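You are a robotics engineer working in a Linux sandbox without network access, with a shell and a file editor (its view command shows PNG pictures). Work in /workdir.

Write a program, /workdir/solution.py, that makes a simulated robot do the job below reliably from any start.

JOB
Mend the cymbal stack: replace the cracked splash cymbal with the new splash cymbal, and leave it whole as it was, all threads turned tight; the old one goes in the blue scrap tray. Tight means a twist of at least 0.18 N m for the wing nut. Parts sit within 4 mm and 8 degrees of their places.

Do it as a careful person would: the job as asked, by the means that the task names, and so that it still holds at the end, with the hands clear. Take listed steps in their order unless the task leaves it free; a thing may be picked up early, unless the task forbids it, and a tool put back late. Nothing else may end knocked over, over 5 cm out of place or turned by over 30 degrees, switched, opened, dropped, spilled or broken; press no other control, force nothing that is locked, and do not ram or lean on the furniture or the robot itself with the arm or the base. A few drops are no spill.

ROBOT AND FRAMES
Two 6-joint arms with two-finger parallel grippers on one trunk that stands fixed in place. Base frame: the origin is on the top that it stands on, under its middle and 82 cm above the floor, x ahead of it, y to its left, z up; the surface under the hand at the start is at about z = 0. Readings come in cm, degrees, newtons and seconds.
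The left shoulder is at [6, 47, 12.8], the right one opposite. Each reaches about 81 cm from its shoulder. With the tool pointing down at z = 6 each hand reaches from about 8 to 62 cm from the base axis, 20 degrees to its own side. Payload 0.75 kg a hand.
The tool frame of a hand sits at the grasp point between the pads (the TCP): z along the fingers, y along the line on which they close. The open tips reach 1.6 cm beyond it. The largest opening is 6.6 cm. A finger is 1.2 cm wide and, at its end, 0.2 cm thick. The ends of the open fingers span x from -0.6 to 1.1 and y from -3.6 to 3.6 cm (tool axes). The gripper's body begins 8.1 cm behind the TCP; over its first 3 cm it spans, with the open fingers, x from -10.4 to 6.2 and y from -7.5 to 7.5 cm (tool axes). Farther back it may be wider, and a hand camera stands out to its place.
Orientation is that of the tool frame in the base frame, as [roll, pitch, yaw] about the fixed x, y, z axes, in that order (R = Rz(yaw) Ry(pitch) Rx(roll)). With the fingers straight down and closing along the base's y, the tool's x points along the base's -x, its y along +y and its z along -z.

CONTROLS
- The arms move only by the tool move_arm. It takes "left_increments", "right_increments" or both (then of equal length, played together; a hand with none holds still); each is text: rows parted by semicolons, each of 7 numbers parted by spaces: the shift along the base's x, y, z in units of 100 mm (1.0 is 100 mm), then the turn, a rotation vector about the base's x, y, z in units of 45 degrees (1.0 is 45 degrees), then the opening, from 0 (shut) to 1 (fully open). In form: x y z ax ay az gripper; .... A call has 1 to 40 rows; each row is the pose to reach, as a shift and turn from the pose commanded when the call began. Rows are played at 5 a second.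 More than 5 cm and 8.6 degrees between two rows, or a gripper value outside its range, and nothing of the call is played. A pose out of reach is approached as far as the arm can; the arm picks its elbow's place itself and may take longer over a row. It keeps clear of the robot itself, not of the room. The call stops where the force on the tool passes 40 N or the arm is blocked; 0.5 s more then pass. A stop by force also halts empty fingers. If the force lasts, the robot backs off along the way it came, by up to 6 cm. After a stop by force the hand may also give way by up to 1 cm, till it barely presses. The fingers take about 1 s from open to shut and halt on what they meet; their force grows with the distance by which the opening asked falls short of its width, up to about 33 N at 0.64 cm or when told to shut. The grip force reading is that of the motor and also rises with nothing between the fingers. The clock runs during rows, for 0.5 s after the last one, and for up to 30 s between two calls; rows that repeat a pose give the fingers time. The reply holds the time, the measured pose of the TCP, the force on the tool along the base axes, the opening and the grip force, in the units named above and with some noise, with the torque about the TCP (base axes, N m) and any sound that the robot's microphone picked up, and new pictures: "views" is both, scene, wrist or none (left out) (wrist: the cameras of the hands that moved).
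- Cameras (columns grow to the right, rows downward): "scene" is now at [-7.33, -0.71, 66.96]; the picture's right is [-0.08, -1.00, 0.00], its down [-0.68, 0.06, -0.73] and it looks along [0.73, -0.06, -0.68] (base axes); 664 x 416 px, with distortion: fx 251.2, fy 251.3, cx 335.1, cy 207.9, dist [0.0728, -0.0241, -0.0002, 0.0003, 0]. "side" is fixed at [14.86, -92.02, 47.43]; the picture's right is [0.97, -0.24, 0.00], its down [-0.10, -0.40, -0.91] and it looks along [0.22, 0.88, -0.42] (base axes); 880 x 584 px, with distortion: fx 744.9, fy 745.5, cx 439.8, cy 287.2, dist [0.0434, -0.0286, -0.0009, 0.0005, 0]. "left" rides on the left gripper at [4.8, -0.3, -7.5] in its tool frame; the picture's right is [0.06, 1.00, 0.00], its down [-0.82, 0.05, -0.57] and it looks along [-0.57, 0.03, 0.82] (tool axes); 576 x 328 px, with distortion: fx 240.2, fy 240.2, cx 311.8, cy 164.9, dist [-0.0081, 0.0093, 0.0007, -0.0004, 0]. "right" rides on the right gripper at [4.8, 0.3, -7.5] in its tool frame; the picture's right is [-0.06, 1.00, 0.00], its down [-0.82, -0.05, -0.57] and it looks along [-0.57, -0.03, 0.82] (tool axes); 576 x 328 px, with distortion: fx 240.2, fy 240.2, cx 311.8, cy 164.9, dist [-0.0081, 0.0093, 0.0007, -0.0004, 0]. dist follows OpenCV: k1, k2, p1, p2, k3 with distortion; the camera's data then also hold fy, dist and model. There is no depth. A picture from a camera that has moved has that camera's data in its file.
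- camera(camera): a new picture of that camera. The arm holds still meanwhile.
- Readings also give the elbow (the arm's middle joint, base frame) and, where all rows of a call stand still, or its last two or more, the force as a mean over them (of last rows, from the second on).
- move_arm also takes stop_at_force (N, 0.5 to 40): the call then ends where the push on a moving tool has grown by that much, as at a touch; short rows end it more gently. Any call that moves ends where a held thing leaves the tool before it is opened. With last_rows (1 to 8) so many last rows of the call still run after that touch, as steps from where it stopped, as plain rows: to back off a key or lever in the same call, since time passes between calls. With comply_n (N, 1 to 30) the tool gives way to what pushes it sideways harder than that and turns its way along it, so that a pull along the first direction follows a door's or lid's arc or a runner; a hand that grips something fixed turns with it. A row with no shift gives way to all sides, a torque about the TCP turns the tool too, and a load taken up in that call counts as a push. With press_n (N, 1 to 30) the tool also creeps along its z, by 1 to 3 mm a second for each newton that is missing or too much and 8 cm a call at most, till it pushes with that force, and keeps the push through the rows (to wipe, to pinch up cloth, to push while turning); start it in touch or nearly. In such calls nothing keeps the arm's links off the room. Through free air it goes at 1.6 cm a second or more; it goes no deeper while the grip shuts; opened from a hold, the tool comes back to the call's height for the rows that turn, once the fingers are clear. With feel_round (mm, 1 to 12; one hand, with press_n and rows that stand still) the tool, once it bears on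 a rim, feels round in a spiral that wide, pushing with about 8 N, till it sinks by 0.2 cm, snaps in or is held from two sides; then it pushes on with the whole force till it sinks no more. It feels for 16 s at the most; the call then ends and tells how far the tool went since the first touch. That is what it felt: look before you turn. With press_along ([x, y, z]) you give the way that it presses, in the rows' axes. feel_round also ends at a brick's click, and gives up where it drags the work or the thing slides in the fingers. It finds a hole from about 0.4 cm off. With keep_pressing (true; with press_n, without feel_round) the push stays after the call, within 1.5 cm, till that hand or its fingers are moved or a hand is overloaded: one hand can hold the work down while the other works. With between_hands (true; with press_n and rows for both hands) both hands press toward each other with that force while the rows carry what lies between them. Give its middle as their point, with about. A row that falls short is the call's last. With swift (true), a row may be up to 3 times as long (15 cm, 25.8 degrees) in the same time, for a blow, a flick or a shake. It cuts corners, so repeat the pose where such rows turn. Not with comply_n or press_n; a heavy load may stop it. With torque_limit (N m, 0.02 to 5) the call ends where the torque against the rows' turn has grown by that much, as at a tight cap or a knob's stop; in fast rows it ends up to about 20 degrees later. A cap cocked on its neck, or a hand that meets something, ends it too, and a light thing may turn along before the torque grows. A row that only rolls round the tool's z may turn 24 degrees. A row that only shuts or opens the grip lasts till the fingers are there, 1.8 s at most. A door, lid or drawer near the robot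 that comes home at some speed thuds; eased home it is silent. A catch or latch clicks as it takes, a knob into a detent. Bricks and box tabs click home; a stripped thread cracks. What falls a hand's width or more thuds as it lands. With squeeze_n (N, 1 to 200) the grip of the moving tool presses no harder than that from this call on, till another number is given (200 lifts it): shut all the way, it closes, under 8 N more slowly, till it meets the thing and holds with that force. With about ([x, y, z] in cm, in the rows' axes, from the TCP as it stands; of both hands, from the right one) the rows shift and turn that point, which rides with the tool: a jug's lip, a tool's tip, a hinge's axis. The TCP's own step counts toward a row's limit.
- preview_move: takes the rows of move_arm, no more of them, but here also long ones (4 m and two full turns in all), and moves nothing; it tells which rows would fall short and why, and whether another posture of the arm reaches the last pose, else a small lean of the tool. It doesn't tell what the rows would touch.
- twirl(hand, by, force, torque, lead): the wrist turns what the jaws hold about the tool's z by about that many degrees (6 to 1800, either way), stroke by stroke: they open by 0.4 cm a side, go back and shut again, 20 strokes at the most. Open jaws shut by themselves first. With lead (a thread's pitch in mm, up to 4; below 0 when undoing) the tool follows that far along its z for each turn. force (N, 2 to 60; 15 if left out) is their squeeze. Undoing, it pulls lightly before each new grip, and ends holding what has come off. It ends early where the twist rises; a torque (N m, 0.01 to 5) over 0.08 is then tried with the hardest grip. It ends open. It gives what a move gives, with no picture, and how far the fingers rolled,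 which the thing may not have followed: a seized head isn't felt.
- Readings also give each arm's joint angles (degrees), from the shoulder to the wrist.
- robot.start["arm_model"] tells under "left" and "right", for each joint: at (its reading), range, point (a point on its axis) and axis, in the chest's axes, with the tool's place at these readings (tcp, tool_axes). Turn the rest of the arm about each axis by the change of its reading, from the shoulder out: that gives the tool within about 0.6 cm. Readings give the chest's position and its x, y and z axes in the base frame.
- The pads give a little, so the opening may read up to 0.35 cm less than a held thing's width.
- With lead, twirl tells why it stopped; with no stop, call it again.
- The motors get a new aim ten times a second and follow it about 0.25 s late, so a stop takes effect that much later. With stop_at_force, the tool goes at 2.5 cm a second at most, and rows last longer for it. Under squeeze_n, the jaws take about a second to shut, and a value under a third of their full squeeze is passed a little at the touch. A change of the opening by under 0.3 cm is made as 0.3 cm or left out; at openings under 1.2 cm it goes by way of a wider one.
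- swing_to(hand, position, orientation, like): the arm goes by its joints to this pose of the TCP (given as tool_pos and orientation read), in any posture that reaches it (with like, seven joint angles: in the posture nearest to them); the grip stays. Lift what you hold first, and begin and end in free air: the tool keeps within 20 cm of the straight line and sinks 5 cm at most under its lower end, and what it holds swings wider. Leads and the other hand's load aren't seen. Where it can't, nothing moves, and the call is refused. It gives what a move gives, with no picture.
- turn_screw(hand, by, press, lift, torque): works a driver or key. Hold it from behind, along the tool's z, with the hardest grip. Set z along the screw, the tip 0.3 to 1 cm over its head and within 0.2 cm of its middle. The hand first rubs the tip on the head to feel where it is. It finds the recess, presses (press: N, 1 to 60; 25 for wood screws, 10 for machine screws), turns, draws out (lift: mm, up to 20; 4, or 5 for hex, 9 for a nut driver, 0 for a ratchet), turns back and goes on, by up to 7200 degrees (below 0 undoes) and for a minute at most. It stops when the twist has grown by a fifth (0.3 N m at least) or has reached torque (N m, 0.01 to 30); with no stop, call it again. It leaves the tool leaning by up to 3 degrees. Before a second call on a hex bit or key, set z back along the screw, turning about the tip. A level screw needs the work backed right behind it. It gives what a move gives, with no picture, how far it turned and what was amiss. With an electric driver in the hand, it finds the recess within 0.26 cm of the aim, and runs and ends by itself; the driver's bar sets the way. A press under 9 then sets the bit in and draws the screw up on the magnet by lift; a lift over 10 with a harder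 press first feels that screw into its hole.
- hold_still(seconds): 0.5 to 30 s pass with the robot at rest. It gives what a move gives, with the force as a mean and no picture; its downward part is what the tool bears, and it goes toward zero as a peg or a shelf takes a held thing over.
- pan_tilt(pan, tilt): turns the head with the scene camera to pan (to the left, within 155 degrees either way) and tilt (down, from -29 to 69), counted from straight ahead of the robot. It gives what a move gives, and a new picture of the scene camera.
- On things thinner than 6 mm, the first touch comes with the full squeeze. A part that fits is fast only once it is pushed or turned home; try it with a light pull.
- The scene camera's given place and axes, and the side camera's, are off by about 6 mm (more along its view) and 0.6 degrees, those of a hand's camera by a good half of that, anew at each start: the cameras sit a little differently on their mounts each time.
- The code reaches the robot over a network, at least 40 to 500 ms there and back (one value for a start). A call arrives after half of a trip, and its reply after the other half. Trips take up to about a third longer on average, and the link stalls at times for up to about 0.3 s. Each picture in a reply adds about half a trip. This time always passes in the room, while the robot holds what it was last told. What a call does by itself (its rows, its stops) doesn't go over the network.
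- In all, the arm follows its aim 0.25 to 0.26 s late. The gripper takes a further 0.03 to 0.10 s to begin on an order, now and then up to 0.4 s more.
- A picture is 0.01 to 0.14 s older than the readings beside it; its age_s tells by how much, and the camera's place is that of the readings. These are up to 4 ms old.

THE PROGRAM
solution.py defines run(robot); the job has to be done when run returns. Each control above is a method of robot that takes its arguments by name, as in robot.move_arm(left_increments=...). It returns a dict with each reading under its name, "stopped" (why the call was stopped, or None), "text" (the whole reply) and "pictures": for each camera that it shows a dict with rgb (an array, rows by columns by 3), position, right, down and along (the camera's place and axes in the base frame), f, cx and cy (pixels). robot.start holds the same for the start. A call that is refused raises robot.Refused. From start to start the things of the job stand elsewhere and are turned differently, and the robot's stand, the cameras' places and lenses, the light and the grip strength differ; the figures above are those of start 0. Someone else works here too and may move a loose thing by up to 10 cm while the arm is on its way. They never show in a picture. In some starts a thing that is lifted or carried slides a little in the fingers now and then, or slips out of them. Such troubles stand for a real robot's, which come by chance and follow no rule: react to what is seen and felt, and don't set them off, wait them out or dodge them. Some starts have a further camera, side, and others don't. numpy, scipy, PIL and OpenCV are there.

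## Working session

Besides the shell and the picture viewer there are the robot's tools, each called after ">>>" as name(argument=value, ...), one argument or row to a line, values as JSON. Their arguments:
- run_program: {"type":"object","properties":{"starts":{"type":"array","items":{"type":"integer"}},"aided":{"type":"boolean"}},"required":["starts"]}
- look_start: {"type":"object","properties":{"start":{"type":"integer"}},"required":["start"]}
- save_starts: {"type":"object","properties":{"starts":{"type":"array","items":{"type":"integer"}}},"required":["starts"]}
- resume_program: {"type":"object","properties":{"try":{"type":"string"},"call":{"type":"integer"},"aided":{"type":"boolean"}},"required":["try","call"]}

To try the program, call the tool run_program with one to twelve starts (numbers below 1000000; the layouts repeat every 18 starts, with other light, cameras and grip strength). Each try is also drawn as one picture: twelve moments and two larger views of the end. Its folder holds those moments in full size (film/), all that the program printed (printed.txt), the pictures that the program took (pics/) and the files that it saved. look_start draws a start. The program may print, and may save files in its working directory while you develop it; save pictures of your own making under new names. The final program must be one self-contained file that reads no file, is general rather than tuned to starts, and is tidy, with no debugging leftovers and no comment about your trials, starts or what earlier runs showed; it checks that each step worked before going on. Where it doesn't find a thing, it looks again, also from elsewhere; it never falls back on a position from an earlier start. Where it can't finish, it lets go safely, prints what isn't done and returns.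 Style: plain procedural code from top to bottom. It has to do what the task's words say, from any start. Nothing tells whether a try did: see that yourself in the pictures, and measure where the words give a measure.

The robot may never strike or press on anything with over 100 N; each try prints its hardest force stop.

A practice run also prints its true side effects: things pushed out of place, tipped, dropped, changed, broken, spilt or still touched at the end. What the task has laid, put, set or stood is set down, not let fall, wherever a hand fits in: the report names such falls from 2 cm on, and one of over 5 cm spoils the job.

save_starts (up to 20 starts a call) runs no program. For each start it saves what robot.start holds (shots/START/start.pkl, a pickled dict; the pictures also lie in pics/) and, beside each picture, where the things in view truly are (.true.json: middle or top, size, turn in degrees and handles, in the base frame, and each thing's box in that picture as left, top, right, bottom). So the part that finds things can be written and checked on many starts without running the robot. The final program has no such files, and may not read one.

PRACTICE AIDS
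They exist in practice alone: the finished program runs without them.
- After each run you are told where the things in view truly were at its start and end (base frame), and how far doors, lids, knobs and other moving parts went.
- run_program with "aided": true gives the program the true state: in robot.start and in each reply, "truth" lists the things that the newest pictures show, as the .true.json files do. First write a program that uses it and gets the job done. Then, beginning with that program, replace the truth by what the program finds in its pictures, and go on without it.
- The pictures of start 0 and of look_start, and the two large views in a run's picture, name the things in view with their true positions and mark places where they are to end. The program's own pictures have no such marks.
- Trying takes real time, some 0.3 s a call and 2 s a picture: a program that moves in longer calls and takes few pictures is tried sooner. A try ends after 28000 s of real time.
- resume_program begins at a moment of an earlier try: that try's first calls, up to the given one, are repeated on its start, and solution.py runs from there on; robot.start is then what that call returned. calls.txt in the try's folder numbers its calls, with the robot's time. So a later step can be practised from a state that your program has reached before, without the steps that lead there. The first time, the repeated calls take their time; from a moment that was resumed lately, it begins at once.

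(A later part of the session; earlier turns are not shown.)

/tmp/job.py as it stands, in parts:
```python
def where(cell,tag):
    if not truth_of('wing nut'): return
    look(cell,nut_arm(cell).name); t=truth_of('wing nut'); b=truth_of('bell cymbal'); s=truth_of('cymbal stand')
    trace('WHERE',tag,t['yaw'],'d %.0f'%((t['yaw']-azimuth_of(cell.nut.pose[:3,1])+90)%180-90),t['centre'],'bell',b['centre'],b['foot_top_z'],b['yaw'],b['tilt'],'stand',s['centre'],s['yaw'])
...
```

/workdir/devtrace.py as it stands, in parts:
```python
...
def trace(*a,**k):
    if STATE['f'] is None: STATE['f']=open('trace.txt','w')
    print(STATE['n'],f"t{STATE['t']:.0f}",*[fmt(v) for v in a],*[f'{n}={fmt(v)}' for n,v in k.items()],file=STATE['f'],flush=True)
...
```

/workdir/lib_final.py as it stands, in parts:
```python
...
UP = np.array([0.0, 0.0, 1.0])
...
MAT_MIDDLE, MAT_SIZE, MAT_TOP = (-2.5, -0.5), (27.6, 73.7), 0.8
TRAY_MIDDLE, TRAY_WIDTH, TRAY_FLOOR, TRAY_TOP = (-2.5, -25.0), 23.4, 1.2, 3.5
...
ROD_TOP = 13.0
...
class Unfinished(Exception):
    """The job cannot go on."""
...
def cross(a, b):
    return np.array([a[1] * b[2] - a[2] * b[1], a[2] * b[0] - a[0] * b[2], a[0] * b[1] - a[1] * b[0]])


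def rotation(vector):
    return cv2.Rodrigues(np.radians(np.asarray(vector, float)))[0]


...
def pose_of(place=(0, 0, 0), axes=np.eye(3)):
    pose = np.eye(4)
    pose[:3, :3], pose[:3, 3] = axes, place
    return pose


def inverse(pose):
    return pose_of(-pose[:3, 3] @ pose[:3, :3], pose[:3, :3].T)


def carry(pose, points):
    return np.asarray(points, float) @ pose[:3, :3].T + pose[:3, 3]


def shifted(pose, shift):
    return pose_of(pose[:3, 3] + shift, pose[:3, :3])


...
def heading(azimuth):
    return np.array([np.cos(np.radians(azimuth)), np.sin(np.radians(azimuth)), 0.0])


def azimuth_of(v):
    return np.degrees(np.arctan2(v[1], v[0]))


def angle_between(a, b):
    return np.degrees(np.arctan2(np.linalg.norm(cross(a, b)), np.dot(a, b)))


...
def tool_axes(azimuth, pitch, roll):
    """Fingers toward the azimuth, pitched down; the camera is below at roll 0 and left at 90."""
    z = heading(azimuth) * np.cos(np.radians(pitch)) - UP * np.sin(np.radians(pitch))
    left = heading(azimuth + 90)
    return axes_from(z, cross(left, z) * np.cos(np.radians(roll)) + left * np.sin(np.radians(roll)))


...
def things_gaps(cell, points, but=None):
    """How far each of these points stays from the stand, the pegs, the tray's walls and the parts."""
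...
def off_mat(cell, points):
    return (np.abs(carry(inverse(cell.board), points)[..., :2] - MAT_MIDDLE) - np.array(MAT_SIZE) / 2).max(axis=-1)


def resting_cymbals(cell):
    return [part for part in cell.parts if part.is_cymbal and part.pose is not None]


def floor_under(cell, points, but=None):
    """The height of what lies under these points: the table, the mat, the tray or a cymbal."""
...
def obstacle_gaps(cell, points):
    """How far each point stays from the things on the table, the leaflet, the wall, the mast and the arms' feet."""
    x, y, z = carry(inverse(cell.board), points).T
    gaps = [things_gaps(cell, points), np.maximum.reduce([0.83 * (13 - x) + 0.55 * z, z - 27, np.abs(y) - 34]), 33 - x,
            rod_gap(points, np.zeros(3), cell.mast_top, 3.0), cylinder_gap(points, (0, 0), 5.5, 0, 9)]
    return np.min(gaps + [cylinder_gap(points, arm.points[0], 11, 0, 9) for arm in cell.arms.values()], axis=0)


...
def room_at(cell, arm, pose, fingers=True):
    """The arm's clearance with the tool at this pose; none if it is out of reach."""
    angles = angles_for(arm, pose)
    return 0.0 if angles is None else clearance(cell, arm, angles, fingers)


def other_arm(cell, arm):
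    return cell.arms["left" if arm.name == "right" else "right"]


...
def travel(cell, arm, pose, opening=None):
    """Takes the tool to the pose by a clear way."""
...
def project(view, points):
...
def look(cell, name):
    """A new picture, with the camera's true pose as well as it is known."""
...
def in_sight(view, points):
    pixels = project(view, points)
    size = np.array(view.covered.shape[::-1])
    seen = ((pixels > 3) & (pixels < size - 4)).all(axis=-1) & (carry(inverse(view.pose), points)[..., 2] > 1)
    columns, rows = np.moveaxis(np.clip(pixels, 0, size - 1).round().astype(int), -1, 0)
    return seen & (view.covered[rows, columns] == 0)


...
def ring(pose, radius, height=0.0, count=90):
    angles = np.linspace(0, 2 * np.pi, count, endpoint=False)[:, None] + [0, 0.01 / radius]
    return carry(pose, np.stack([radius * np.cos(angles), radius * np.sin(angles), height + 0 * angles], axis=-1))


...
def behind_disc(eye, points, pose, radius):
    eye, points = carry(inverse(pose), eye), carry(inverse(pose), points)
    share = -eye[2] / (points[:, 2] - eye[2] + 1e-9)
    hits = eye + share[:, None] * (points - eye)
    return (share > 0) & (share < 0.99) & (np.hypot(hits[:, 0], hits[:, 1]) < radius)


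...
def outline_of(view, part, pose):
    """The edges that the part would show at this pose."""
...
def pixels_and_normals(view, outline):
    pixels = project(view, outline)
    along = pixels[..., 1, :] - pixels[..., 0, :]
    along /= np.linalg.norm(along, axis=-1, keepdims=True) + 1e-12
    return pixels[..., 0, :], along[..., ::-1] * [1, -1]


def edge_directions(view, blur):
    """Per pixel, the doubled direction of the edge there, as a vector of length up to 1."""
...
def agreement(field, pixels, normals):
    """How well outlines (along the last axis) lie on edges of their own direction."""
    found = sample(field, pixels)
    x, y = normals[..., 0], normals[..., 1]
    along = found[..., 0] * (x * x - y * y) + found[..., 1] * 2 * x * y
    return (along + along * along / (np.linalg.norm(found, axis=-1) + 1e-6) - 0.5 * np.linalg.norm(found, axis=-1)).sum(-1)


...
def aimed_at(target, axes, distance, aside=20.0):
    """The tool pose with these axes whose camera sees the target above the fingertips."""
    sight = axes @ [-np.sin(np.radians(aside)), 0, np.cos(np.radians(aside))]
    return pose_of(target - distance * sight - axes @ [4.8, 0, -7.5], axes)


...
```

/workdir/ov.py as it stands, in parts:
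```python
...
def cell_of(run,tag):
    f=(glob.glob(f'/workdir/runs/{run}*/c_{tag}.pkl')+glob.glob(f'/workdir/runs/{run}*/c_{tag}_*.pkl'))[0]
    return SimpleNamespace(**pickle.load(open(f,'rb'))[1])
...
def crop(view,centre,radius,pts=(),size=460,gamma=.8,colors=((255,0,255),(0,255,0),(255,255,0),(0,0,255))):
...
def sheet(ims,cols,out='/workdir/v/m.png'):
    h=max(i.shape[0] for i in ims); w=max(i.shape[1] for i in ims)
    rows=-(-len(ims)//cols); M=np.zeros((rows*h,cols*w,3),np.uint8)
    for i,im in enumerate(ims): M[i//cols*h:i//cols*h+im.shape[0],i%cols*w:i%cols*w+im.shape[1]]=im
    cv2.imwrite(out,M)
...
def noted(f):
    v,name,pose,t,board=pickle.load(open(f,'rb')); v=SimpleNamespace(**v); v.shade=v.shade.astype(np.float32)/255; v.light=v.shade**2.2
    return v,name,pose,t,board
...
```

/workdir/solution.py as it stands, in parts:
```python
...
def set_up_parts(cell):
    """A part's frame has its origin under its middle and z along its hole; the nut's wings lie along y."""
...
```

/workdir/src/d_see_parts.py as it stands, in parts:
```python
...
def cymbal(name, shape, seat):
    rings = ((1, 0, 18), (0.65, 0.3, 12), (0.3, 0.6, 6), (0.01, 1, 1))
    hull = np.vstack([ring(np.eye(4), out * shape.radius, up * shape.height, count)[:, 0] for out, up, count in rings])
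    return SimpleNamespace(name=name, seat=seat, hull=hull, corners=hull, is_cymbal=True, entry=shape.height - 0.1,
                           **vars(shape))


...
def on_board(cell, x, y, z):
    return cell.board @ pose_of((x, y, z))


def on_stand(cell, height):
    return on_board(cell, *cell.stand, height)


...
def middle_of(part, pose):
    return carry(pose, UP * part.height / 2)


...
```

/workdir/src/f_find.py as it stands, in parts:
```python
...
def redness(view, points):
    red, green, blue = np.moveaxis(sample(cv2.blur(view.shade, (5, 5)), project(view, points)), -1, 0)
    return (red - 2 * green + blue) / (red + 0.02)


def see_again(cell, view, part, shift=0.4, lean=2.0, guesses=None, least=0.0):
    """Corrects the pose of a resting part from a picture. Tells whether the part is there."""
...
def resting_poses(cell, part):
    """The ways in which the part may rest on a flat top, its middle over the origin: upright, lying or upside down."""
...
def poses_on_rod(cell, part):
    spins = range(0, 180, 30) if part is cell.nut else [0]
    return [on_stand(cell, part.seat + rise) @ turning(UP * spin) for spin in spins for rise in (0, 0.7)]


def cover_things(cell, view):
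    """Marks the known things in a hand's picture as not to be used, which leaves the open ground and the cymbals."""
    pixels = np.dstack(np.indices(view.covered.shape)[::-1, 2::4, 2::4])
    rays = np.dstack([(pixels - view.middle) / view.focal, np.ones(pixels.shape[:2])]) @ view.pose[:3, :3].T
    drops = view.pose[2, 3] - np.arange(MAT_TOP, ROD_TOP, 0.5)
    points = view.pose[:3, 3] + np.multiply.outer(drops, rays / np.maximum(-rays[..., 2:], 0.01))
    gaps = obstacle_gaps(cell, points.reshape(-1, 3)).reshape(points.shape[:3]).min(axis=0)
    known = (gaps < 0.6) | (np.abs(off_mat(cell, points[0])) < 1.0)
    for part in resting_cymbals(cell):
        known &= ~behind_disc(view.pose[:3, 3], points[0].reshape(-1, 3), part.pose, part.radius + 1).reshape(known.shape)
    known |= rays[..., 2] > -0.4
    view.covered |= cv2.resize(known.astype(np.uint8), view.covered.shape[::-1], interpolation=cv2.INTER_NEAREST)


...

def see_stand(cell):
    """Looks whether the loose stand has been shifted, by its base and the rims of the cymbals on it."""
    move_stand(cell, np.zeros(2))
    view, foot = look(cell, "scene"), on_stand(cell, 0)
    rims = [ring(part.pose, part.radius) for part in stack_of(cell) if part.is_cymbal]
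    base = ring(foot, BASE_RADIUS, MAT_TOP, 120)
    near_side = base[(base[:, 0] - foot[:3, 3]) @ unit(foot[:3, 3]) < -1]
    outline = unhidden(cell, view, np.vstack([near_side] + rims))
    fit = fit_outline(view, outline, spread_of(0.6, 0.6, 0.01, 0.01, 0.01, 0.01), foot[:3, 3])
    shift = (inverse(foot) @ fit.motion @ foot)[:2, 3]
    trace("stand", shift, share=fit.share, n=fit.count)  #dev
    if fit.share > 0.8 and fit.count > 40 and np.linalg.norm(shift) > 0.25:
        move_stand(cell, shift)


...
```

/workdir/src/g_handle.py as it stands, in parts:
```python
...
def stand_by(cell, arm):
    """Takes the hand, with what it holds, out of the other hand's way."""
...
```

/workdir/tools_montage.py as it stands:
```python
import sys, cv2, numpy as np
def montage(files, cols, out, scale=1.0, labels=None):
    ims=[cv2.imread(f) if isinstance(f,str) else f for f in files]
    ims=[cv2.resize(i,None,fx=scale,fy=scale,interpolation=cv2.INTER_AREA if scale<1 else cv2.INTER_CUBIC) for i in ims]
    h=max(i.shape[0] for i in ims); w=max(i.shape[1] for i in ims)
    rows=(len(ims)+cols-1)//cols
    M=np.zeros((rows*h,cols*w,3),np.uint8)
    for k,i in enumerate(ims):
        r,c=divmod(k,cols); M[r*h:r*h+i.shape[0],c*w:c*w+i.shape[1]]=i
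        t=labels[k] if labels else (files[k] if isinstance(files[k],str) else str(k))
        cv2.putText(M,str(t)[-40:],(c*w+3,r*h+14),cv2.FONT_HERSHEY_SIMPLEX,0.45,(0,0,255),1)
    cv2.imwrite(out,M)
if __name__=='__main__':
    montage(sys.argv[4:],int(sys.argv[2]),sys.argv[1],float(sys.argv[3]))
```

View /workdir/v/m.png

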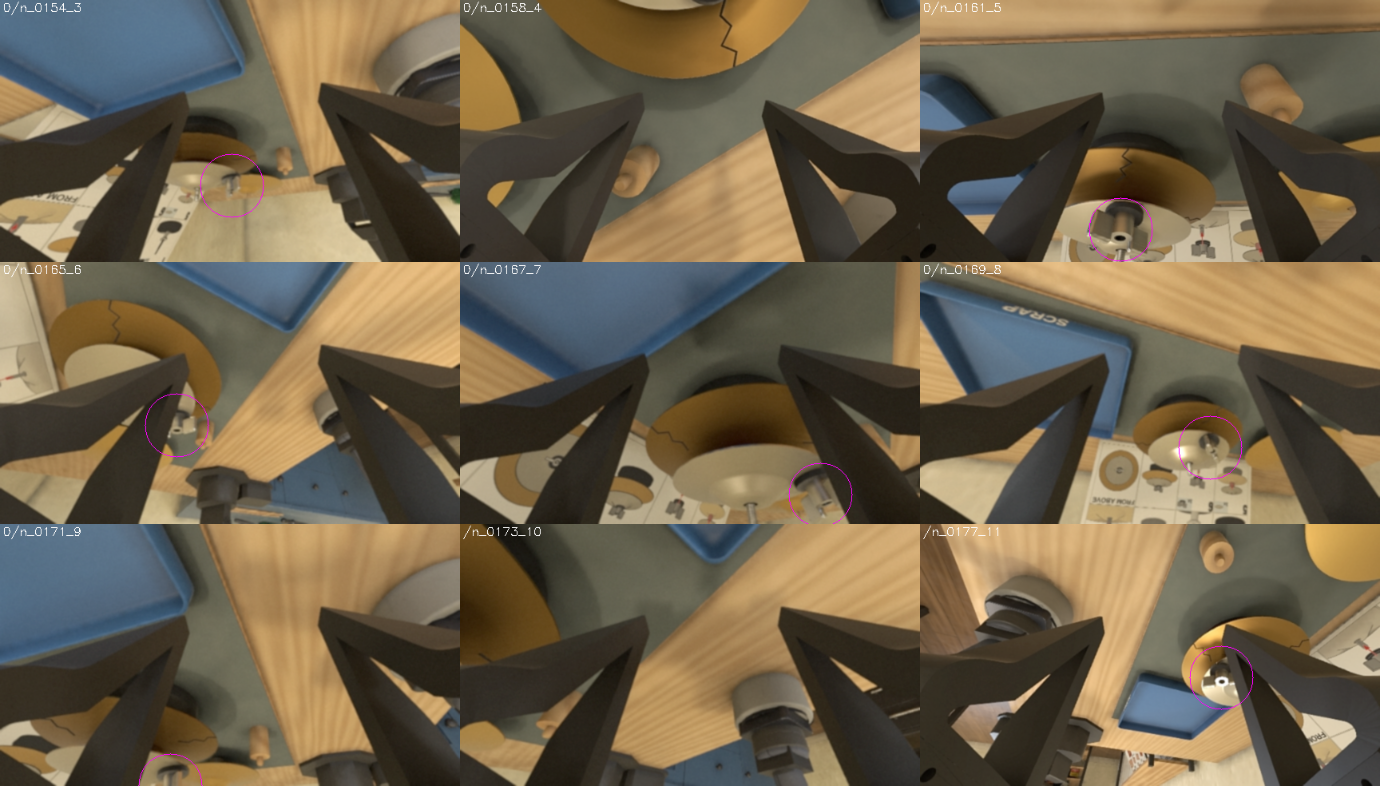

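```bash
cd /workdir && python - <<'E'
s=open('src/f_find.py').read()
a=s.index('def cover_things'); b=s.index('def see_stand')
new='''def cover_things(cell, view, on_cymbals):
    """Marks what is known in a hand's picture as not to be used, but for the open ground or the cymbals' faces."""
    pixels = np.dstack(np.indices(view.covered.shape)[::-1, 2::4, 2::4]).reshape(-1, 2)
    rays = np.c_[(pixels - view.middle) / view.focal, np.ones(len(pixels))] @ view.pose[:3, :3].T
    drops = view.pose[2, 3] - np.arange(MAT_TOP, ROD_TOP, 0.5)
    points = view.pose[:3, 3] + np.multiply.outer(drops, rays / np.maximum(-rays[:, 2:], 0.01))
    gaps = obstacle_gaps(cell, points.reshape(-1, 3)).reshape(points.shape[:2]).min(axis=0)
    known = (gaps < 0.6) | (np.abs(off_mat(cell, points[0])) < 1.0) | (rays[:, 2] > -0.4)
    for part in resting_cymbals(cell) if on_cymbals else []:
        known &= ~behind_disc(view.pose[:3, 3], points[0], part.pose, part.radius + 2)
        rim = np.clip(project(view, ring(part.pose, part.radius)[:, 0]), -3000, 3000)
        cv2.polylines(view.covered, [rim.round().astype(np.int32)], True, 1, 9)
    known = known.reshape(view.covered[2::4, 2::4].shape).astype(np.uint8)
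    view.covered |= cv2.resize(known, view.covered.shape[::-1], interpolation=cv2.INTER_NEAREST)


def ground_at(cell, place):
    """The pose of the surface at this place, which slopes on a cymbal."""
    ways = np.array([heading(azimuth) for azimuth in (0, 90, 180, 270)])
    rises = floor_under(cell, place + UP + 0.1 * ways) - place[2]
    slope = np.where(np.abs(rises) < 0.05, rises / 0.2, 0) @ ways
    return pose_of(place, rotation(np.degrees(cross(slope, UP))))


def likely_poses(cell, view, part, around, reach, on_cymbals):
    """Tries the part's outline at all free places near this one. Returns the poses, the likeliest first."""
    cover_things(cell, view, on_cymbals)
    field, poses = edge_directions(view, 2.0), list(resting_poses(cell, part))
    tile = np.array(list(product(np.arange(-3, 3, 0.3), np.arange(-3, 3, 0.3), [0.0])))
    steps = np.arange(-reach, reach + 1, 6)
    guesses = []
    for middle in np.array(list(product(steps + around[0], steps + around[1], [ROD_TOP * on_cymbals]))):
        places = middle + tile
        places[:, 2] = floor_under(cell, places)
        places = places[(things_gaps(cell, places + UP) > 0.7) & ((places[:, 2] > TRAY_FLOOR) == on_cymbals)]
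        if part is cell.felt and len(places):
            places = places[redness(view, places + UP * 1.6) > 0.1]
        for pose in poses if in_sight(view, places + UP).any() else []:
            outline = outline_of(view, part, shifted(pose, places.mean(axis=0))) - places.mean(axis=0)
            outline = outline[::1 + len(outline) // 70]
            scores = agreement(field, *pixels_and_normals(view, outline + places[:, None, None])) / len(outline)
            guesses.append((scores.max(), ground_at(cell, places[scores.argmax()]) @ pose))
    guesses.sort(key=lambda guess: -guess[0])
    trace("guesses", [(round(float(g[0]), 2), carry(inverse(cell.board), g[1][:3, 3]).round(1).tolist(), round(angle_between(g[1][:3, 2], UP))) for g in guesses[:4]])  #dev
    return [pose for score, pose in guesses if score > 0.1]


def look_from(cell, target, distance, turns):
    """A picture of the target by the nearer free hand, or None if no hand can get there."""
    free = [arm for arm in cell.arms.values() if not arm.held]
    free.sort(key=lambda arm: np.linalg.norm(target - arm.points[0]))
    for arm, turn, pitch, roll in product(free, turns, (80, 65, 50, 35), (0, 180)):
        pose = aimed_at(target, tool_axes(azimuth_of(target - arm.points[0]) + turn, pitch, roll), distance, 25)
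        if room_at(cell, arm, pose) > 2.5:
            stand_by(cell, other_arm(cell, arm))
            travel(cell, arm, pose, 1.0)
            return look(cell, arm.name)
    return None


def seen_at(cell, part, place, on_cymbals):
    """Looks closely at a place, from two sides if need be. Tells whether the part rests there."""
    for turns in ((0, 30, -30), (60, -60, 90, -90)):
        view = look_from(cell, place, 13 + 2 * part.radius, turns)
        poses = likely_poses(cell, view, part, place, 0, on_cymbals)[:24] if view else []
        if poses and see_again(cell, view, part, 0.25, 1.0, poses, least=0.65):
            return True
    return False


def find_part(cell, part):
    """Looks for a part that is not where it was: on the rod, near its last place, on the cymbals, then all over."""
    around, ruled_out = part.last_pose[:3, 3] * [1, 1, 0] + UP, []
    off_stand = np.linalg.norm(around - on_stand(cell, 1)[:3, 3]) > 3
    guesses = [part.last_pose] if part.is_cymbal and off_stand else poses_on_rod(cell, part)
    tops = [(middle_of(other, other.pose), True) for other in resting_cymbals(cell)]
    tops.sort(key=lambda top: np.linalg.norm(top[0] - around))
    grounds = [(on_board(cell, x, y, 1)[:3, 3], False) for x in (-14, 4) for y in (0, -22, 22)]
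    stations = list(product(((0, 30, -30), (50, 70), (-50, -70)), [(around, False)] + tops[:1]))
    for turns, (target, on_cymbals) in stations + list(product([(0, 30, -30)], grounds + tops[1:])):
        view = look_from(cell, target, 29, turns)
        if view is None:
            continue
        if see_again(cell, view, part, 0.15, 4, guesses, least=0.65):
            return
        places = [middle_of(part, pose) for pose in likely_poses(cell, view, part, target, 18, on_cymbals)]
        places = [place for place in places if all(np.linalg.norm(place - other) > 3 for other in ruled_out)]
        if places and seen_at(cell, part, places[0], on_cymbals):
            return
        ruled_out += places[:1]
    raise Unfinished(f"the {part.name} was not found again")


'''
open('src/f_find.py','w').write(s[:a]+new+s[b:])
E
./mk; for r in 139 140 144 136 143; do ./tr 069_start$r 'STEP|DROP' 110 | grep -A1 -E "DROP" | head -3; done;  ./tr 069_start144 'STEP' 110 | sed -n 13,16p
```

```text
247 t583 DROP felt put_on_rod 0.57 [-8.66  0.41 13.79]
249 t588 STEP ['new'] lost ['felt'] held [None, 'bell']
149 t355 DROP nut park 0.68 [-2.39 -0.76 16.24]
151 t360 STEP ['cracked', 'felt', 'bell'] lost ['nut'] held [None, None]
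295 t790 DROP nut put_on_rod 0.48 [-9.83 -4.39 15.87]
297 t795 STEP ['new', 'felt', 'bell'] lost ['nut'] held [None, None]
152 t380 DROP nut park 0.77 [-7.09 -4.71 13.22]
154 t385 STEP ['cracked', 'felt', 'bell'] lost ['nut'] held [None, None]
268 t626 STEP ['new', 'felt', 'bell'] lost [] held [None, None]
272 t640 STEP ['new', 'felt', 'bell'] lost ['nut'] held [None, None]
276 t665 STEP ['new', 'felt', 'bell'] lost [] held [None, None]
276 t665 STEP ['new', 'felt', 'bell'] lost [] held [None, None]
```

>>> resume_program(
  try="069_start144",
  call=272,
  aided=true,
)

```text
start 144: the program ran to its end; ended at 1354 s after 263 calls; force stops 0; side effects: none; picture: runs/070_start144/film.png
truly, at the start (base frame, cm): new splash cymbal middle [39.3, 16.0, 5.4], turned -90.0 degrees; bell cymbal middle [38.3, -10.0, 10.0], turned -90.0 degrees; wing nut middle [38.3, -10.0, 12.4], turned -90.0 degrees; cracked splash cymbal middle [38.3, -10.0, 7.2], turned -90.0 degrees; scrap top [35.8, -35.0, 1.2], turned -90.0 degrees; blue scrap tray middle [35.8, -35.0, 2.2], turned -90.0 degrees; cymbal stand middle [38.3, -10.0, 6.9], turned -90.0 degrees; cymbal board middle [35.8, -10.5, 3.8], turned -90.0 degrees; cymbal leaflet middle [61.7, -15.8, 13.3], turned -88.0 degrees
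truly, at the end (base frame, cm): new splash cymbal middle [38.2, -10.0, 7.2], turned -101.0 degrees; bell cymbal middle [38.2, -10.2, 10.0], turned -142.0 degrees; wing nut middle [38.3, -10.1, 12.3], turned 68.0 degrees; cracked splash cymbal middle [34.2, -34.6, 2.4], turned -105.0 degrees; scrap top [35.8, -35.0, 1.2], turned -90.0 degrees; blue scrap tray middle [35.8, -35.0, 2.2], turned -90.0 degrees; cymbal stand middle [38.3, -10.1, 6.9], turned -90.0 degrees; cymbal board middle [35.8, -10.5, 3.8], turned -90.0 degrees
Done: the new splash is on the stack, the wing nut is tight, the cracked splash is in the tray.
```

```bash
cd /workdir; ./tr 070_start144 'STEP|MISSED|LOST|STOP|failed|no route|shut|plan|stand|NOTE|entry' 170 | head -30
```

```text
272 t640 STEP ['new', 'felt', 'bell'] lost ['nut'] held [None, None]
274 t643 NOTE again nut true [-9.1 -1.4  2.2] tilt 0 yaw -65.00 err [8.93 1.29 9.73]
276 t663 NOTE again nut true [-9.1 -1.4  2.2] tilt 0 yaw -65.00 err [-0.26  0.34 -0.51]
279 t681 NOTE again nut true [-9.1 -1.4  2.2] tilt 0 yaw -65.00 err [-0.37  0.23 -0.34]
281 t697 NOTE again nut true [-9.1 -1.4  2.2] tilt 0 yaw -65.00 err [8.55 1.23 9.72]
283 t712 NOTE again nut true [-9.1 -1.4  2.2] tilt 0 yaw -65.00 err [ 7.49 -0.82  9.42]
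285 t727 NOTE again nut true [-9.1 -1.4  2.2] tilt 0 yaw -65.00 err [ 8.79 -0.3  10.26]
287 t742 NOTE again nut true [-9.1 -1.4  2.2] tilt 0 yaw -65.00 err [ 9.1   1.4  10.17]
289 t766 NOTE again nut true [-9.1 -1.4  2.2] tilt 0 yaw -65.00 err [-0.53 -1.46 -0.45]
291 t782 NOTE again nut true [-9.1 -1.4  2.2] tilt 0 yaw -65.00 err [ 0.93 -1.74  0.05]
293 t800 NOTE again nut true [-9.1 -1.4  2.2] tilt 0 yaw -65.00 err [ 8.89  1.25 10.09]
295 t816 NOTE again nut true [-9.1 -1.4  2.2] tilt 0 yaw -65.00 err [17.68 -2.6   5.58]
297 t830 NOTE again nut true [-9.1 -1.4  2.2] tilt 0 yaw -65.00 err [19.48  0.67  5.27]
299 t846 NOTE again nut true [-9.1 -1.4  2.2] tilt 0 yaw -65.00 err [9.05 1.36 9.87]
301 t868 NOTE again nut true [-9.1 -1.4  2.2] tilt 0 yaw -65.00 err [ 6.59 -6.42  0.17]
303 t884 NOTE again nut true [-9.1 -1.4  2.2] tilt 0 yaw -65.00 err [ 3.47 -4.14  0.25]
306 t903 NOTE again nut true [-9.1 -1.4  2.2] tilt 0 yaw -65.00 err [ 9.12  2.16 10.23]
308 t919 NOTE again nut true [-9.1 -1.4  2.2] tilt 0 yaw -65.00 err [ 5.2  -4.77  8.57]
310 t934 NOTE again nut true [-9.1 -1.4  2.2] tilt 0 yaw -65.00 err [ 6.45 -6.5   5.84]
312 t949 NOTE again nut true [-9.1 -1.4  2.2] tilt 0 yaw -65.00 err [ 8.92  1.81 11.29]
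314 t973 NOTE again nut true [-9.1 -1.4  2.2] tilt 0 yaw -65.00 err [ 0.04 -0.01 -0.18]
314 t973 STEP ['new', 'felt', 'bell'] lost [] held [None, None]
314 t973 plan right {'room': (1.3410348385216888), 'opening': 1.0}
316 t988 NOTE again nut true [-9.1 -1.4  2.2] tilt 0 yaw -65.00 err [-0.02 -0.02 -0.11]
319 t994 shut nut 5.07 32.90
321 t1000 NOTE held nut true [-17.3  -4.    5.8] tilt 0 yaw -66.00 err [-0.   -0.13 -0.08]
321 t1000 STEP ['new', 'felt', 'bell'] lost [] held [None, 'nut']
321 t1000 plan right {'room': (3.0401675215477013)}
324 t1008 NOTE held nut true [-0.1 -0.1 15.7] tilt 0 yaw -33.00 err [-0.03 -0.03 -0.06]
327 t1013 NOTE held nut true [ 0.   0.  13.2] tilt 0 yaw -33.00 err [-0.03 -0.08  0.02]
```

>>> resume_program(
  try="069_start140",
  call=151,
  aided=true,
)

```text
start 140: the program ran to its end; ended at 1631 s after 430 calls; force stops 0; side effects: none; picture: runs/071_start140/film.png
truly, at the start (base frame, cm): new splash cymbal middle [34.3, 31.0, 5.4], turned -90.0 degrees; bell cymbal middle [33.3, 5.0, 10.0], turned -90.0 degrees; wing nut middle [33.3, 5.0, 12.4], turned -90.0 degrees; cracked splash cymbal middle [33.3, 5.0, 7.2], turned -90.0 degrees; scrap top [30.8, -20.0, 1.2], turned -90.0 degrees; cymbal stand middle [33.3, 5.0, 6.9], turned -90.0 degrees; blue scrap tray middle [30.8, -20.0, 2.2], turned -90.0 degrees; cymbal board middle [30.8, 4.5, 3.8], turned -90.0 degrees; cymbal leaflet middle [57.3, 10.3, 13.3], turned -89.0 degrees
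truly, at the end (base frame, cm): new splash cymbal middle [33.3, 5.1, 7.2], turned -77.0 degrees; bell cymbal middle [33.2, 5.0, 10.0], turned -76.0 degrees; wing nut middle [33.3, 5.0, 12.3], turned 120.0 degrees; cracked splash cymbal middle [32.3, -20.1, 2.4], turned -57.0 degrees; scrap top [30.8, -20.0, 1.2], turned -90.0 degrees; blue scrap tray middle [30.8, -20.0, 2.2], turned -90.0 degrees; cymbal stand middle [33.3, 5.0, 6.9], turned -90.0 degrees; cymbal board middle [30.8, 4.5, 3.8], turned -90.0 degrees
Done: the new splash is on the stack, the wing nut is tight, the cracked splash is in the tray.
```

>>> resume_program(
  try="069_start139",
  call=249,
  aided=true,
)

```text
start 139: the program ran to its end; ended at 1017 s after 240 calls; force stops 0; side effects: none; picture: runs/072_start139/film.png
truly, at the start (base frame, cm): new splash cymbal middle [29.3, 26.0, 5.4], turned -90.0 degrees; bell cymbal middle [28.3, 0.0, 10.0], turned -90.0 degrees; wing nut middle [28.3, 0.0, 12.4], turned -90.0 degrees; cracked splash cymbal middle [28.3, 0.0, 7.2], turned -90.0 degrees; scrap top [25.8, -25.0, 1.2], turned -90.0 degrees; blue scrap tray middle [25.8, -25.0, 2.2], turned -90.0 degrees; cymbal stand middle [28.3, 0.0, 6.9], turned -90.0 degrees; cymbal leaflet middle [52.6, -4.7, 13.3], turned -92.0 degrees; cymbal board middle [25.8, -0.5, 3.8], turned -90.0 degrees
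truly, at the end (base frame, cm): new splash cymbal middle [28.3, 0.1, 7.2], turned -75.0 degrees; thick felt middle [28.3, 0.0, 9.5], turned -149.0 degrees; bell cymbal middle [28.3, -0.1, 10.0], turned -80.0 degrees; wing nut middle [28.3, 0.0, 12.3], turned 63.0 degrees; cracked splash cymbal middle [27.2, -24.7, 2.4], turned -71.0 degrees; scrap top [25.8, -25.0, 1.2], turned -90.0 degrees; blue scrap tray middle [25.8, -25.0, 2.2], turned -90.0 degrees
Done: the new splash is on the stack, the wing nut is tight, the cracked splash is in the tray.
```

>>> resume_program(
  try="069_start136",
  call=297,
  aided=true,
)

```text
start 136: the program ran to its end; ended at 1272 s after 222 calls; force stops 0; side effects: none; picture: runs/073_start136/film.png
truly, at the start (base frame, cm): new splash cymbal middle [34.3, 21.0, 5.4], turned -90.0 degrees; bell cymbal middle [33.3, -5.0, 10.0], turned -90.0 degrees; wing nut middle [33.3, -5.0, 12.4], turned -90.0 degrees; cracked splash cymbal middle [33.3, -5.0, 7.2], turned -90.0 degrees; scrap top [30.8, -30.0, 1.2], turned -90.0 degrees; cymbal stand middle [33.3, -5.0, 6.9], turned -90.0 degrees; cymbal board middle [30.8, -5.5, 3.8], turned -90.0 degrees; blue scrap tray middle [30.8, -30.0, 2.2], turned -90.0 degrees; cymbal leaflet middle [56.6, -2.9, 13.3], turned -91.0 degrees
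truly, at the end (base frame, cm): new splash cymbal middle [33.3, -4.9, 7.2], turned -82.0 degrees; bell cymbal middle [33.4, -5.1, 10.0], turned -86.0 degrees; wing nut middle [33.3, -5.0, 12.3], turned 157.0 degrees; cracked splash cymbal middle [32.2, -30.1, 2.4], turned -69.0 degrees; scrap top [30.9, -30.0, 1.2], turned -90.0 degrees; blue scrap tray middle [30.9, -30.0, 2.2], turned -90.0 degrees; cymbal stand middle [33.3, -5.0, 6.9], turned -90.0 degrees; cymbal board middle [30.8, -5.5, 3.8], turned -90.0 degrees
Setback: the fingers missed the wing nut.
Setback: the wing nut has moved.
Done: the new splash is on the stack, the wing nut is tight, the cracked splash is in the tray.
```

```bash
cd /workdir; ./tr 070_start144 'guesses|fit' 190 | head -14; echo; ./tr 071_start140 'STEP|guesses|fit|NOTE' 190 | head -40; echo;  ./tr 073_start136 'STEP|MISSED|LOST|STOP|failed|no route|shut|plan|stand|NOTE|entry' 170 | head -30
```

```text
274 t643 fit nut [-0.6   0.02 10.63] [ 23.2    4.27 124.8 ] share=0.48 n=87 miss=0.60
274 t643 guesses [(0.76, [-11.4, -2.4, 2.5], 114), (0.55, [-11.9, 1.8, 2.5], 114), (0.53, [-9.0, -1.5, 0.8], 0), (0.48, [-9.3, -1.5, 0.8], 0)]
276 t663 guesses [(0.6, [-11.3, -1.2, 2.5], 114), (0.48, [-10.2, -2.7, 3.5], 180), (0.43, [-10.2, -2.7, 3.5], 180), (0.41, [-10.5, -2.4, 3.5], 180)]
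276 t663 fit nut [-9.64 -2.19  2.25] [-75.51  93.76  49.  ] share=0.54 n=80 miss=0.63
279 t681 guesses [(0.4, [-10.0, -1.5, 2.5], 114), (0.39, [-9.9, -1.2, 2.5], 114), (0.35, [-9.9, -0.6, 3.5], 180), (0.33, [-9.9, -0.9, 3.5], 180)]
279 t681 fit nut [-9.5  -1.06  3.23] [  1.22 178.89  -1.09] share=0.57 n=55 miss=0.56
281 t697 fit nut [-0.71  0.2  10.61] [17.23 -6.29 85.74] share=0.37 n=69 miss=0.66
281 t697 guesses [(0.53, [-3.7, -3.3, 11.6], 95), (0.47, [-2.3, -3.5, 12.1], 105), (0.47, [-2.5, -3.8, 12.1], 112), (0.46, [-2.7, -4.1, 12.5], 158)]
283 t712 guesses [(0.46, [-2.5, -3.7, 12.2], 112), (0.44, [-2.8, -3.9, 11.9], 107), (0.43, [-2.4, -4.0, 12.6], 170), (0.42, [-2.4, -4.0, 12.6], 170)]
283 t712 fit nut [-1.83 -3.46 12.13] [-92.99  67.46  35.58] share=0.37 n=74 miss=0.71
285 t727 guesses [(0.59, [0.1, -2.5, 12.1], 118), (0.38, [-0.2, -2.3, 12.1], 116), (0.33, [-1.2, -3.0, 12.1], 132), (0.33, [0.3, -2.1, 12.6], 119)]
285 t727 fit nut [-0.32 -1.69 13.83] [   2.17 -179.79   -0.05] share=0.35 n=63 miss=0.71
287 t742 fit nut [ 0.  0. 11.] [-0.   -0.    0.56] share=0.00 n=0 miss=1.00
287 t742 guesses [(0.49, [-9.3, -5.1, 2.5], 114), (0.48, [-9.0, -3.6, 3.5], 180), (0.48, [0.5, -8.5, 2.5], 114), (0.48, [-9.0, -4.8, 2.5], 114)]

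151 t360 STEP ['cracked', 'felt', 'bell'] lost ['nut'] held [None, None]
154 t369 fit nut [ 0.27 -0.51 11.36] [-6.68 12.67 70.05] share=0.58 n=143 miss=0.53
154 t369 NOTE again nut true [-5.7  1.1 10.9] tilt 11 yaw 44.00 err [ 6.12 -1.32  1.79]
154 t369 guesses [(0.39, [-10.3, 5.4, 2.5], 114), (0.34, [-11.9, -1.8, 2.5], 114), (0.31, [-24.3, -9.9, 1.7], 114), (0.3, [-11.2, 4.2, 2.5], 114)]
157 t392 guesses [(0.26, [-9.2, 4.7, 2.5], 114), (0.23, [-9.2, 4.5, 2.5], 114), (0.19, [-10.7, 3.6, 2.5], 114), (0.17, [-10.6, 6.9, 2.5], 114)]
157 t392 fit nut [-10.59   6.89   2.45] [-134.03   34.19   88.76] share=0.22 n=45 miss=0.64
157 t392 NOTE again nut true [-5.7  1.1 10.9] tilt 11 yaw 44.00 err [-6.01  6.39 -8.99]
159 t404 guesses [(0.31, [-10.1, 2.7, 2.5], 114), (0.29, [-9.8, 4.4, 2.5], 114), (0.28, [-10.1, 2.1, 2.5], 114), (0.26, [-5.8, 6.5, 2.5], 114)]
159 t404 fit nut [-9.96  1.46  2.35] [147.6   11.82 -93.46] share=0.31 n=68 miss=0.64
159 t404 NOTE again nut true [-5.7  1.1 10.9] tilt 11 yaw 44.00 err [-5.49  0.15 -9.13]
161 t416 fit nut [ 0.13  0.49 10.98] [ 9.44 -5.9  -7.27] share=0.51 n=96 miss=0.59
161 t416 NOTE again nut true [-5.7  1.1 10.9] tilt 11 yaw 44.00 err [ 5.68 -0.83  1.42]
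161 t416 guesses [(0.67, [-1.5, 1.8, 13.7], 180), (0.64, [-1.2, 1.8, 13.7], 180), (0.59, [-1.2, 1.8, 13.7], 180), (0.58, [-1.5, 1.8, 13.7], 180)]
163 t427 guesses [(0.59, [-1.5, 1.5, 13.7], 180), (0.55, [-1.2, 1.8, 13.7], 180), (0.55, [-1.5, 1.5, 13.7], 180), (0.54, [-1.2, 1.8, 13.7], 180)]
163 t427 fit nut [-0.98  1.46 13.39] [  67.31 -165.85   -3.7 ] share=0.56 n=100 miss=0.59
163 t427 NOTE again nut true [-5.7  1.1 10.9] tilt 11 yaw 44.00 err [4.68 0.41 1.12]
165 t438 guesses [(0.46, [-3.8, -1.0, 12.4], 112), (0.41, [-3.6, -0.4, 12.6], 117), (0.41, [-3.6, -0.9, 12.8], 173), (0.38, [-2.4, -1.2, 10.8], 19)]
165 t438 fit nut [-3.84 -0.92 12.85] [-13.27 111.18  14.63] share=0.40 n=78 miss=0.66
165 t438 NOTE again nut true [-5.7  1.1 10.9] tilt 11 yaw 44.00 err [ 3.08 -1.63  1.45]
169 t457 fit nut [ 0.  0. 11.] [-0.    0.    0.04] share=0.00 n=0 miss=1.00
169 t457 NOTE again nut true [-5.7  1.1 10.9] tilt 11 yaw 44.00 err [ 5.7  -1.1   1.47]
169 t457 guesses [(0.41, [-29.0, -1.0, 1.7], 114), (0.4, [-5.4, -5.8, 2.5], 114), (0.4, [4.6, -7.3, 2.5], 114), (0.39, [-27.8, -4.2, 1.7], 114)]
173 t485 guesses [(0.25, [-30.2, -0.0, 2.7], 180), (0.25, [-32.6, -0.9, -0.0], 0), (0.23, [-28.4, -2.1, 1.7], 114), (0.23, [-32.6, -0.9, -0.0], 0)]
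173 t485 fit nut [-32.27  -1.06   0.16] [ 0.15 -0.65 89.57] share=0.67 n=29 miss=0.54
173 t485 NOTE again nut true [-5.7  1.1 10.9] tilt 11 yaw 44.00 err [-26.58  -2.19  -9.38]
175 t498 guesses [(0.24, [-27.8, -1.8, 2.7], 180), (0.24, [-31.4, -0.9, 1.7], 114), (0.24, [-29.9, -0.6, 2.7], 180), (0.23, [-28.1, -1.5, 2.7], 180)]
175 t498 fit nut [-29.83  -3.27  -0.02] [  0.33   0.44 152.8 ] share=0.70 n=30 miss=0.50
175 t498 NOTE again nut true [-5.7  1.1 10.9] tilt 11 yaw 44.00 err [-24.12  -4.39  -9.55]
178 t514 fit nut [-0.04  1.05 11.2 ] [17.63 -0.48 59.28] share=0.35 n=74 miss=0.63
178 t514 NOTE again nut true [-5.7  1.1 10.9] tilt 11 yaw 44.00 err [ 5.85 -0.4   1.61]
178 t514 guesses [(0.64, [-3.9, -1.2, 12.4], 111), (0.61, [-5.6, -9.6, 7.9], 105), (0.59, [-4.1, -1.0, 12.2], 112), (0.52, [-5.8, -9.7, 7.9], 109)]
181 t530 guesses [(0.32, [-3.9, -7.2, 9.4], 170), (0.31, [-4.6, -6.9, 9.4], 170), (0.31, [-4.6, -6.9, 9.4], 170), (0.31, [-4.6, -6.9, 9.4], 170)]
181 t530 fit nut [-3.34 -7.17  9.87] [-127.98  112.44    1.35] share=0.30 n=33 miss=0.66
181 t530 NOTE again nut true [-5.7  1.1 10.9] tilt 11 yaw 44.00 err [ 2.5  -8.08 -2.38]
183 t542 guesses [(0.42, [-2.4, -7.1, 8.5], 123), (0.38, [-2.3, -7.5, 8.4], 124), (0.22, [-3.7, -6.7, 8.5], 123), (0.19, [-2.6, -7.4, 8.4], 124)]
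183 t542 fit nut [-2.42 -6.93  8.43] [107.8   77.6  -60.58] share=0.34 n=73 miss=0.69
183 t542 NOTE again nut true [-5.7  1.1 10.9] tilt 11 yaw 44.00 err [ 2.93 -9.15 -3.17]
185 t555 fit nut [-0.13 -0.05 12.16] [ 26.53  12.75 142.27] share=0.46 n=95 miss=0.58
185 t555 NOTE again nut true [-5.7  1.1 10.9] tilt 11 yaw 44.00 err [ 6.09 -1.08  2.53]
185 t555 guesses [(0.62, [-17.9, -4.8, 1.7], 114), (0.56, [-17.9, -10.8, 1.7], 114), (0.55, [-17.9, -3.3, 1.7], 114), (0.54, [-15.5, -24.0, 1.7], 114)]

297 t795 STEP ['new', 'felt', 'bell'] lost ['nut'] held [None, None]
299 t797 NOTE again nut true [-6.9 -4.2  2.2] tilt 0 yaw -30.00 err [ 7.44  3.91 10.66]
301 t811 NOTE again nut true [-6.9 -4.2  2.2] tilt 0 yaw -30.00 err [ 0.03  0.07 -0.19]
301 t811 STEP ['new', 'felt', 'bell'] lost [] held [None, None]
301 t811 plan right {'room': 0.85, 'opening': 0.34848484848484845}
303 t826 NOTE again nut true [-6.9 -4.2  2.2] tilt 0 yaw -30.00 err [-0.    0.02 -0.09]
306 t834 shut nut 0.81 30.60
308 t837 MISSED the fingers missed the nut
311 t842 stand [0.14 0.05] share=0.92 n=165
311 t842 STEP ['new', 'felt', 'bell'] lost [] held [None, None]
311 t842 plan right {'room': 0.85, 'opening': 0.34848484848484845}
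313 t846 NOTE again nut true [-8.1 -3.7  2.2] tilt 0 yaw -1.00 err [ 0.1   0.02 -0.12]
313 t846 MISSED the nut has moved
316 t852 stand [0.14 0.05] share=0.91 n=164
316 t852 STEP ['new', 'felt', 'bell'] lost [] held [None, None]
316 t852 plan right {'room': 1.3, 'opening': 0.2272727272727273}
319 t864 NOTE again nut true [-8.1 -3.7  2.2] tilt 0 yaw -1.00 err [ 0.08  0.02 -0.19]
322 t871 shut nut 0.48 32.60
324 t877 NOTE held nut true [-15.8  -5.9   6.6] tilt 1 yaw 0.00 err [ 0.06  0.1  -0.17]
324 t877 STEP ['new', 'felt', 'bell'] lost [] held [None, 'nut']
324 t877 plan right {'room': (6.929929236187936)}
327 t884 NOTE held nut true [ 0.1 -0.1 15.7] tilt 3 yaw 48.00 err [ 0.01  0.01 -0.17]
330 t890 NOTE held nut true [ 0.   0.  13.7] tilt 1 yaw 49.00 err [ 0.06  0.02 -0.16]
330 t890 entry [ 0.06  0.02 12.17] [0.3 2.7 4.5]
334 t897 NOTE again nut true [ 0.1  0.1 13.1] tilt 0 yaw 49.00 err [-0.05 -0.05 -0.06]
334 t897 STEP ['new', 'felt', 'bell', 'nut'] lost [] held [None, None]
336 t904 NOTE again nut true [ 0.1  0.1 13.1] tilt 0 yaw 49.00 err [-0.02 -0.06  0.03]
393 t1050 WHERE down -175.00 d 7 [33.3, -4.9, 12.4] bell [33.4, -5.0, 10.0] [9.1, 11.0] -85.00 0 stand [33.4, -4.9, 6.9] -90.00
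396 t1057 NOTE again nut true [ 0.   0.1 12.4] tilt 0 yaw -175.00 err [ 0.05 -0.03  0.02]
408 t1080 WHERE stroke 144.00 d 0 [33.3, -4.9, 12.4] bell [33.3, -5.0, 10.0] [9.1, 11.0] -85.00 0 stand [33.3, -4.9, 6.9] -90.00
```

```bash
cd /workdir && cat > /tmp/a.py <<'E'
import sys,os; sys.path.insert(0,'/workdir')
from ov import *
import solution as S
cell=cell_of('069_start144','272'); fresh=SimpleNamespace(); set_up_parts(fresh)
for a,b in zip(cell.parts,fresh.parts): vars(a).update(vars(b))
ims=[]
for n in (274,276,279,289,291,314):
    v,name,pose,t,board=noted(glob.glob(f'runs/070_start144/n_0{n}*')[0])
    true=pose_of(carry(board,[-9.1,-1.4,.8]),rotation(UP*(t['yaw']+90)))
    cov=v.covered.copy(); 
    im=crop(v,carry(true,UP*1.4),6,[outline_of(v,cell.nut,true)[::2]],440,gamma=.6)
    v.shade=np.dstack([cov.astype(np.float32)]*3); m=crop(v,carry(true,UP*1.4),6,[],440)
    im[...,0]=np.where(m[...,0]>128,np.minimum(255,im[...,0].astype(int)+70),im[...,0]); ims.append(im)
sheet(ims,3)
E
python /tmp/a.py
```

```text
(no output)
```

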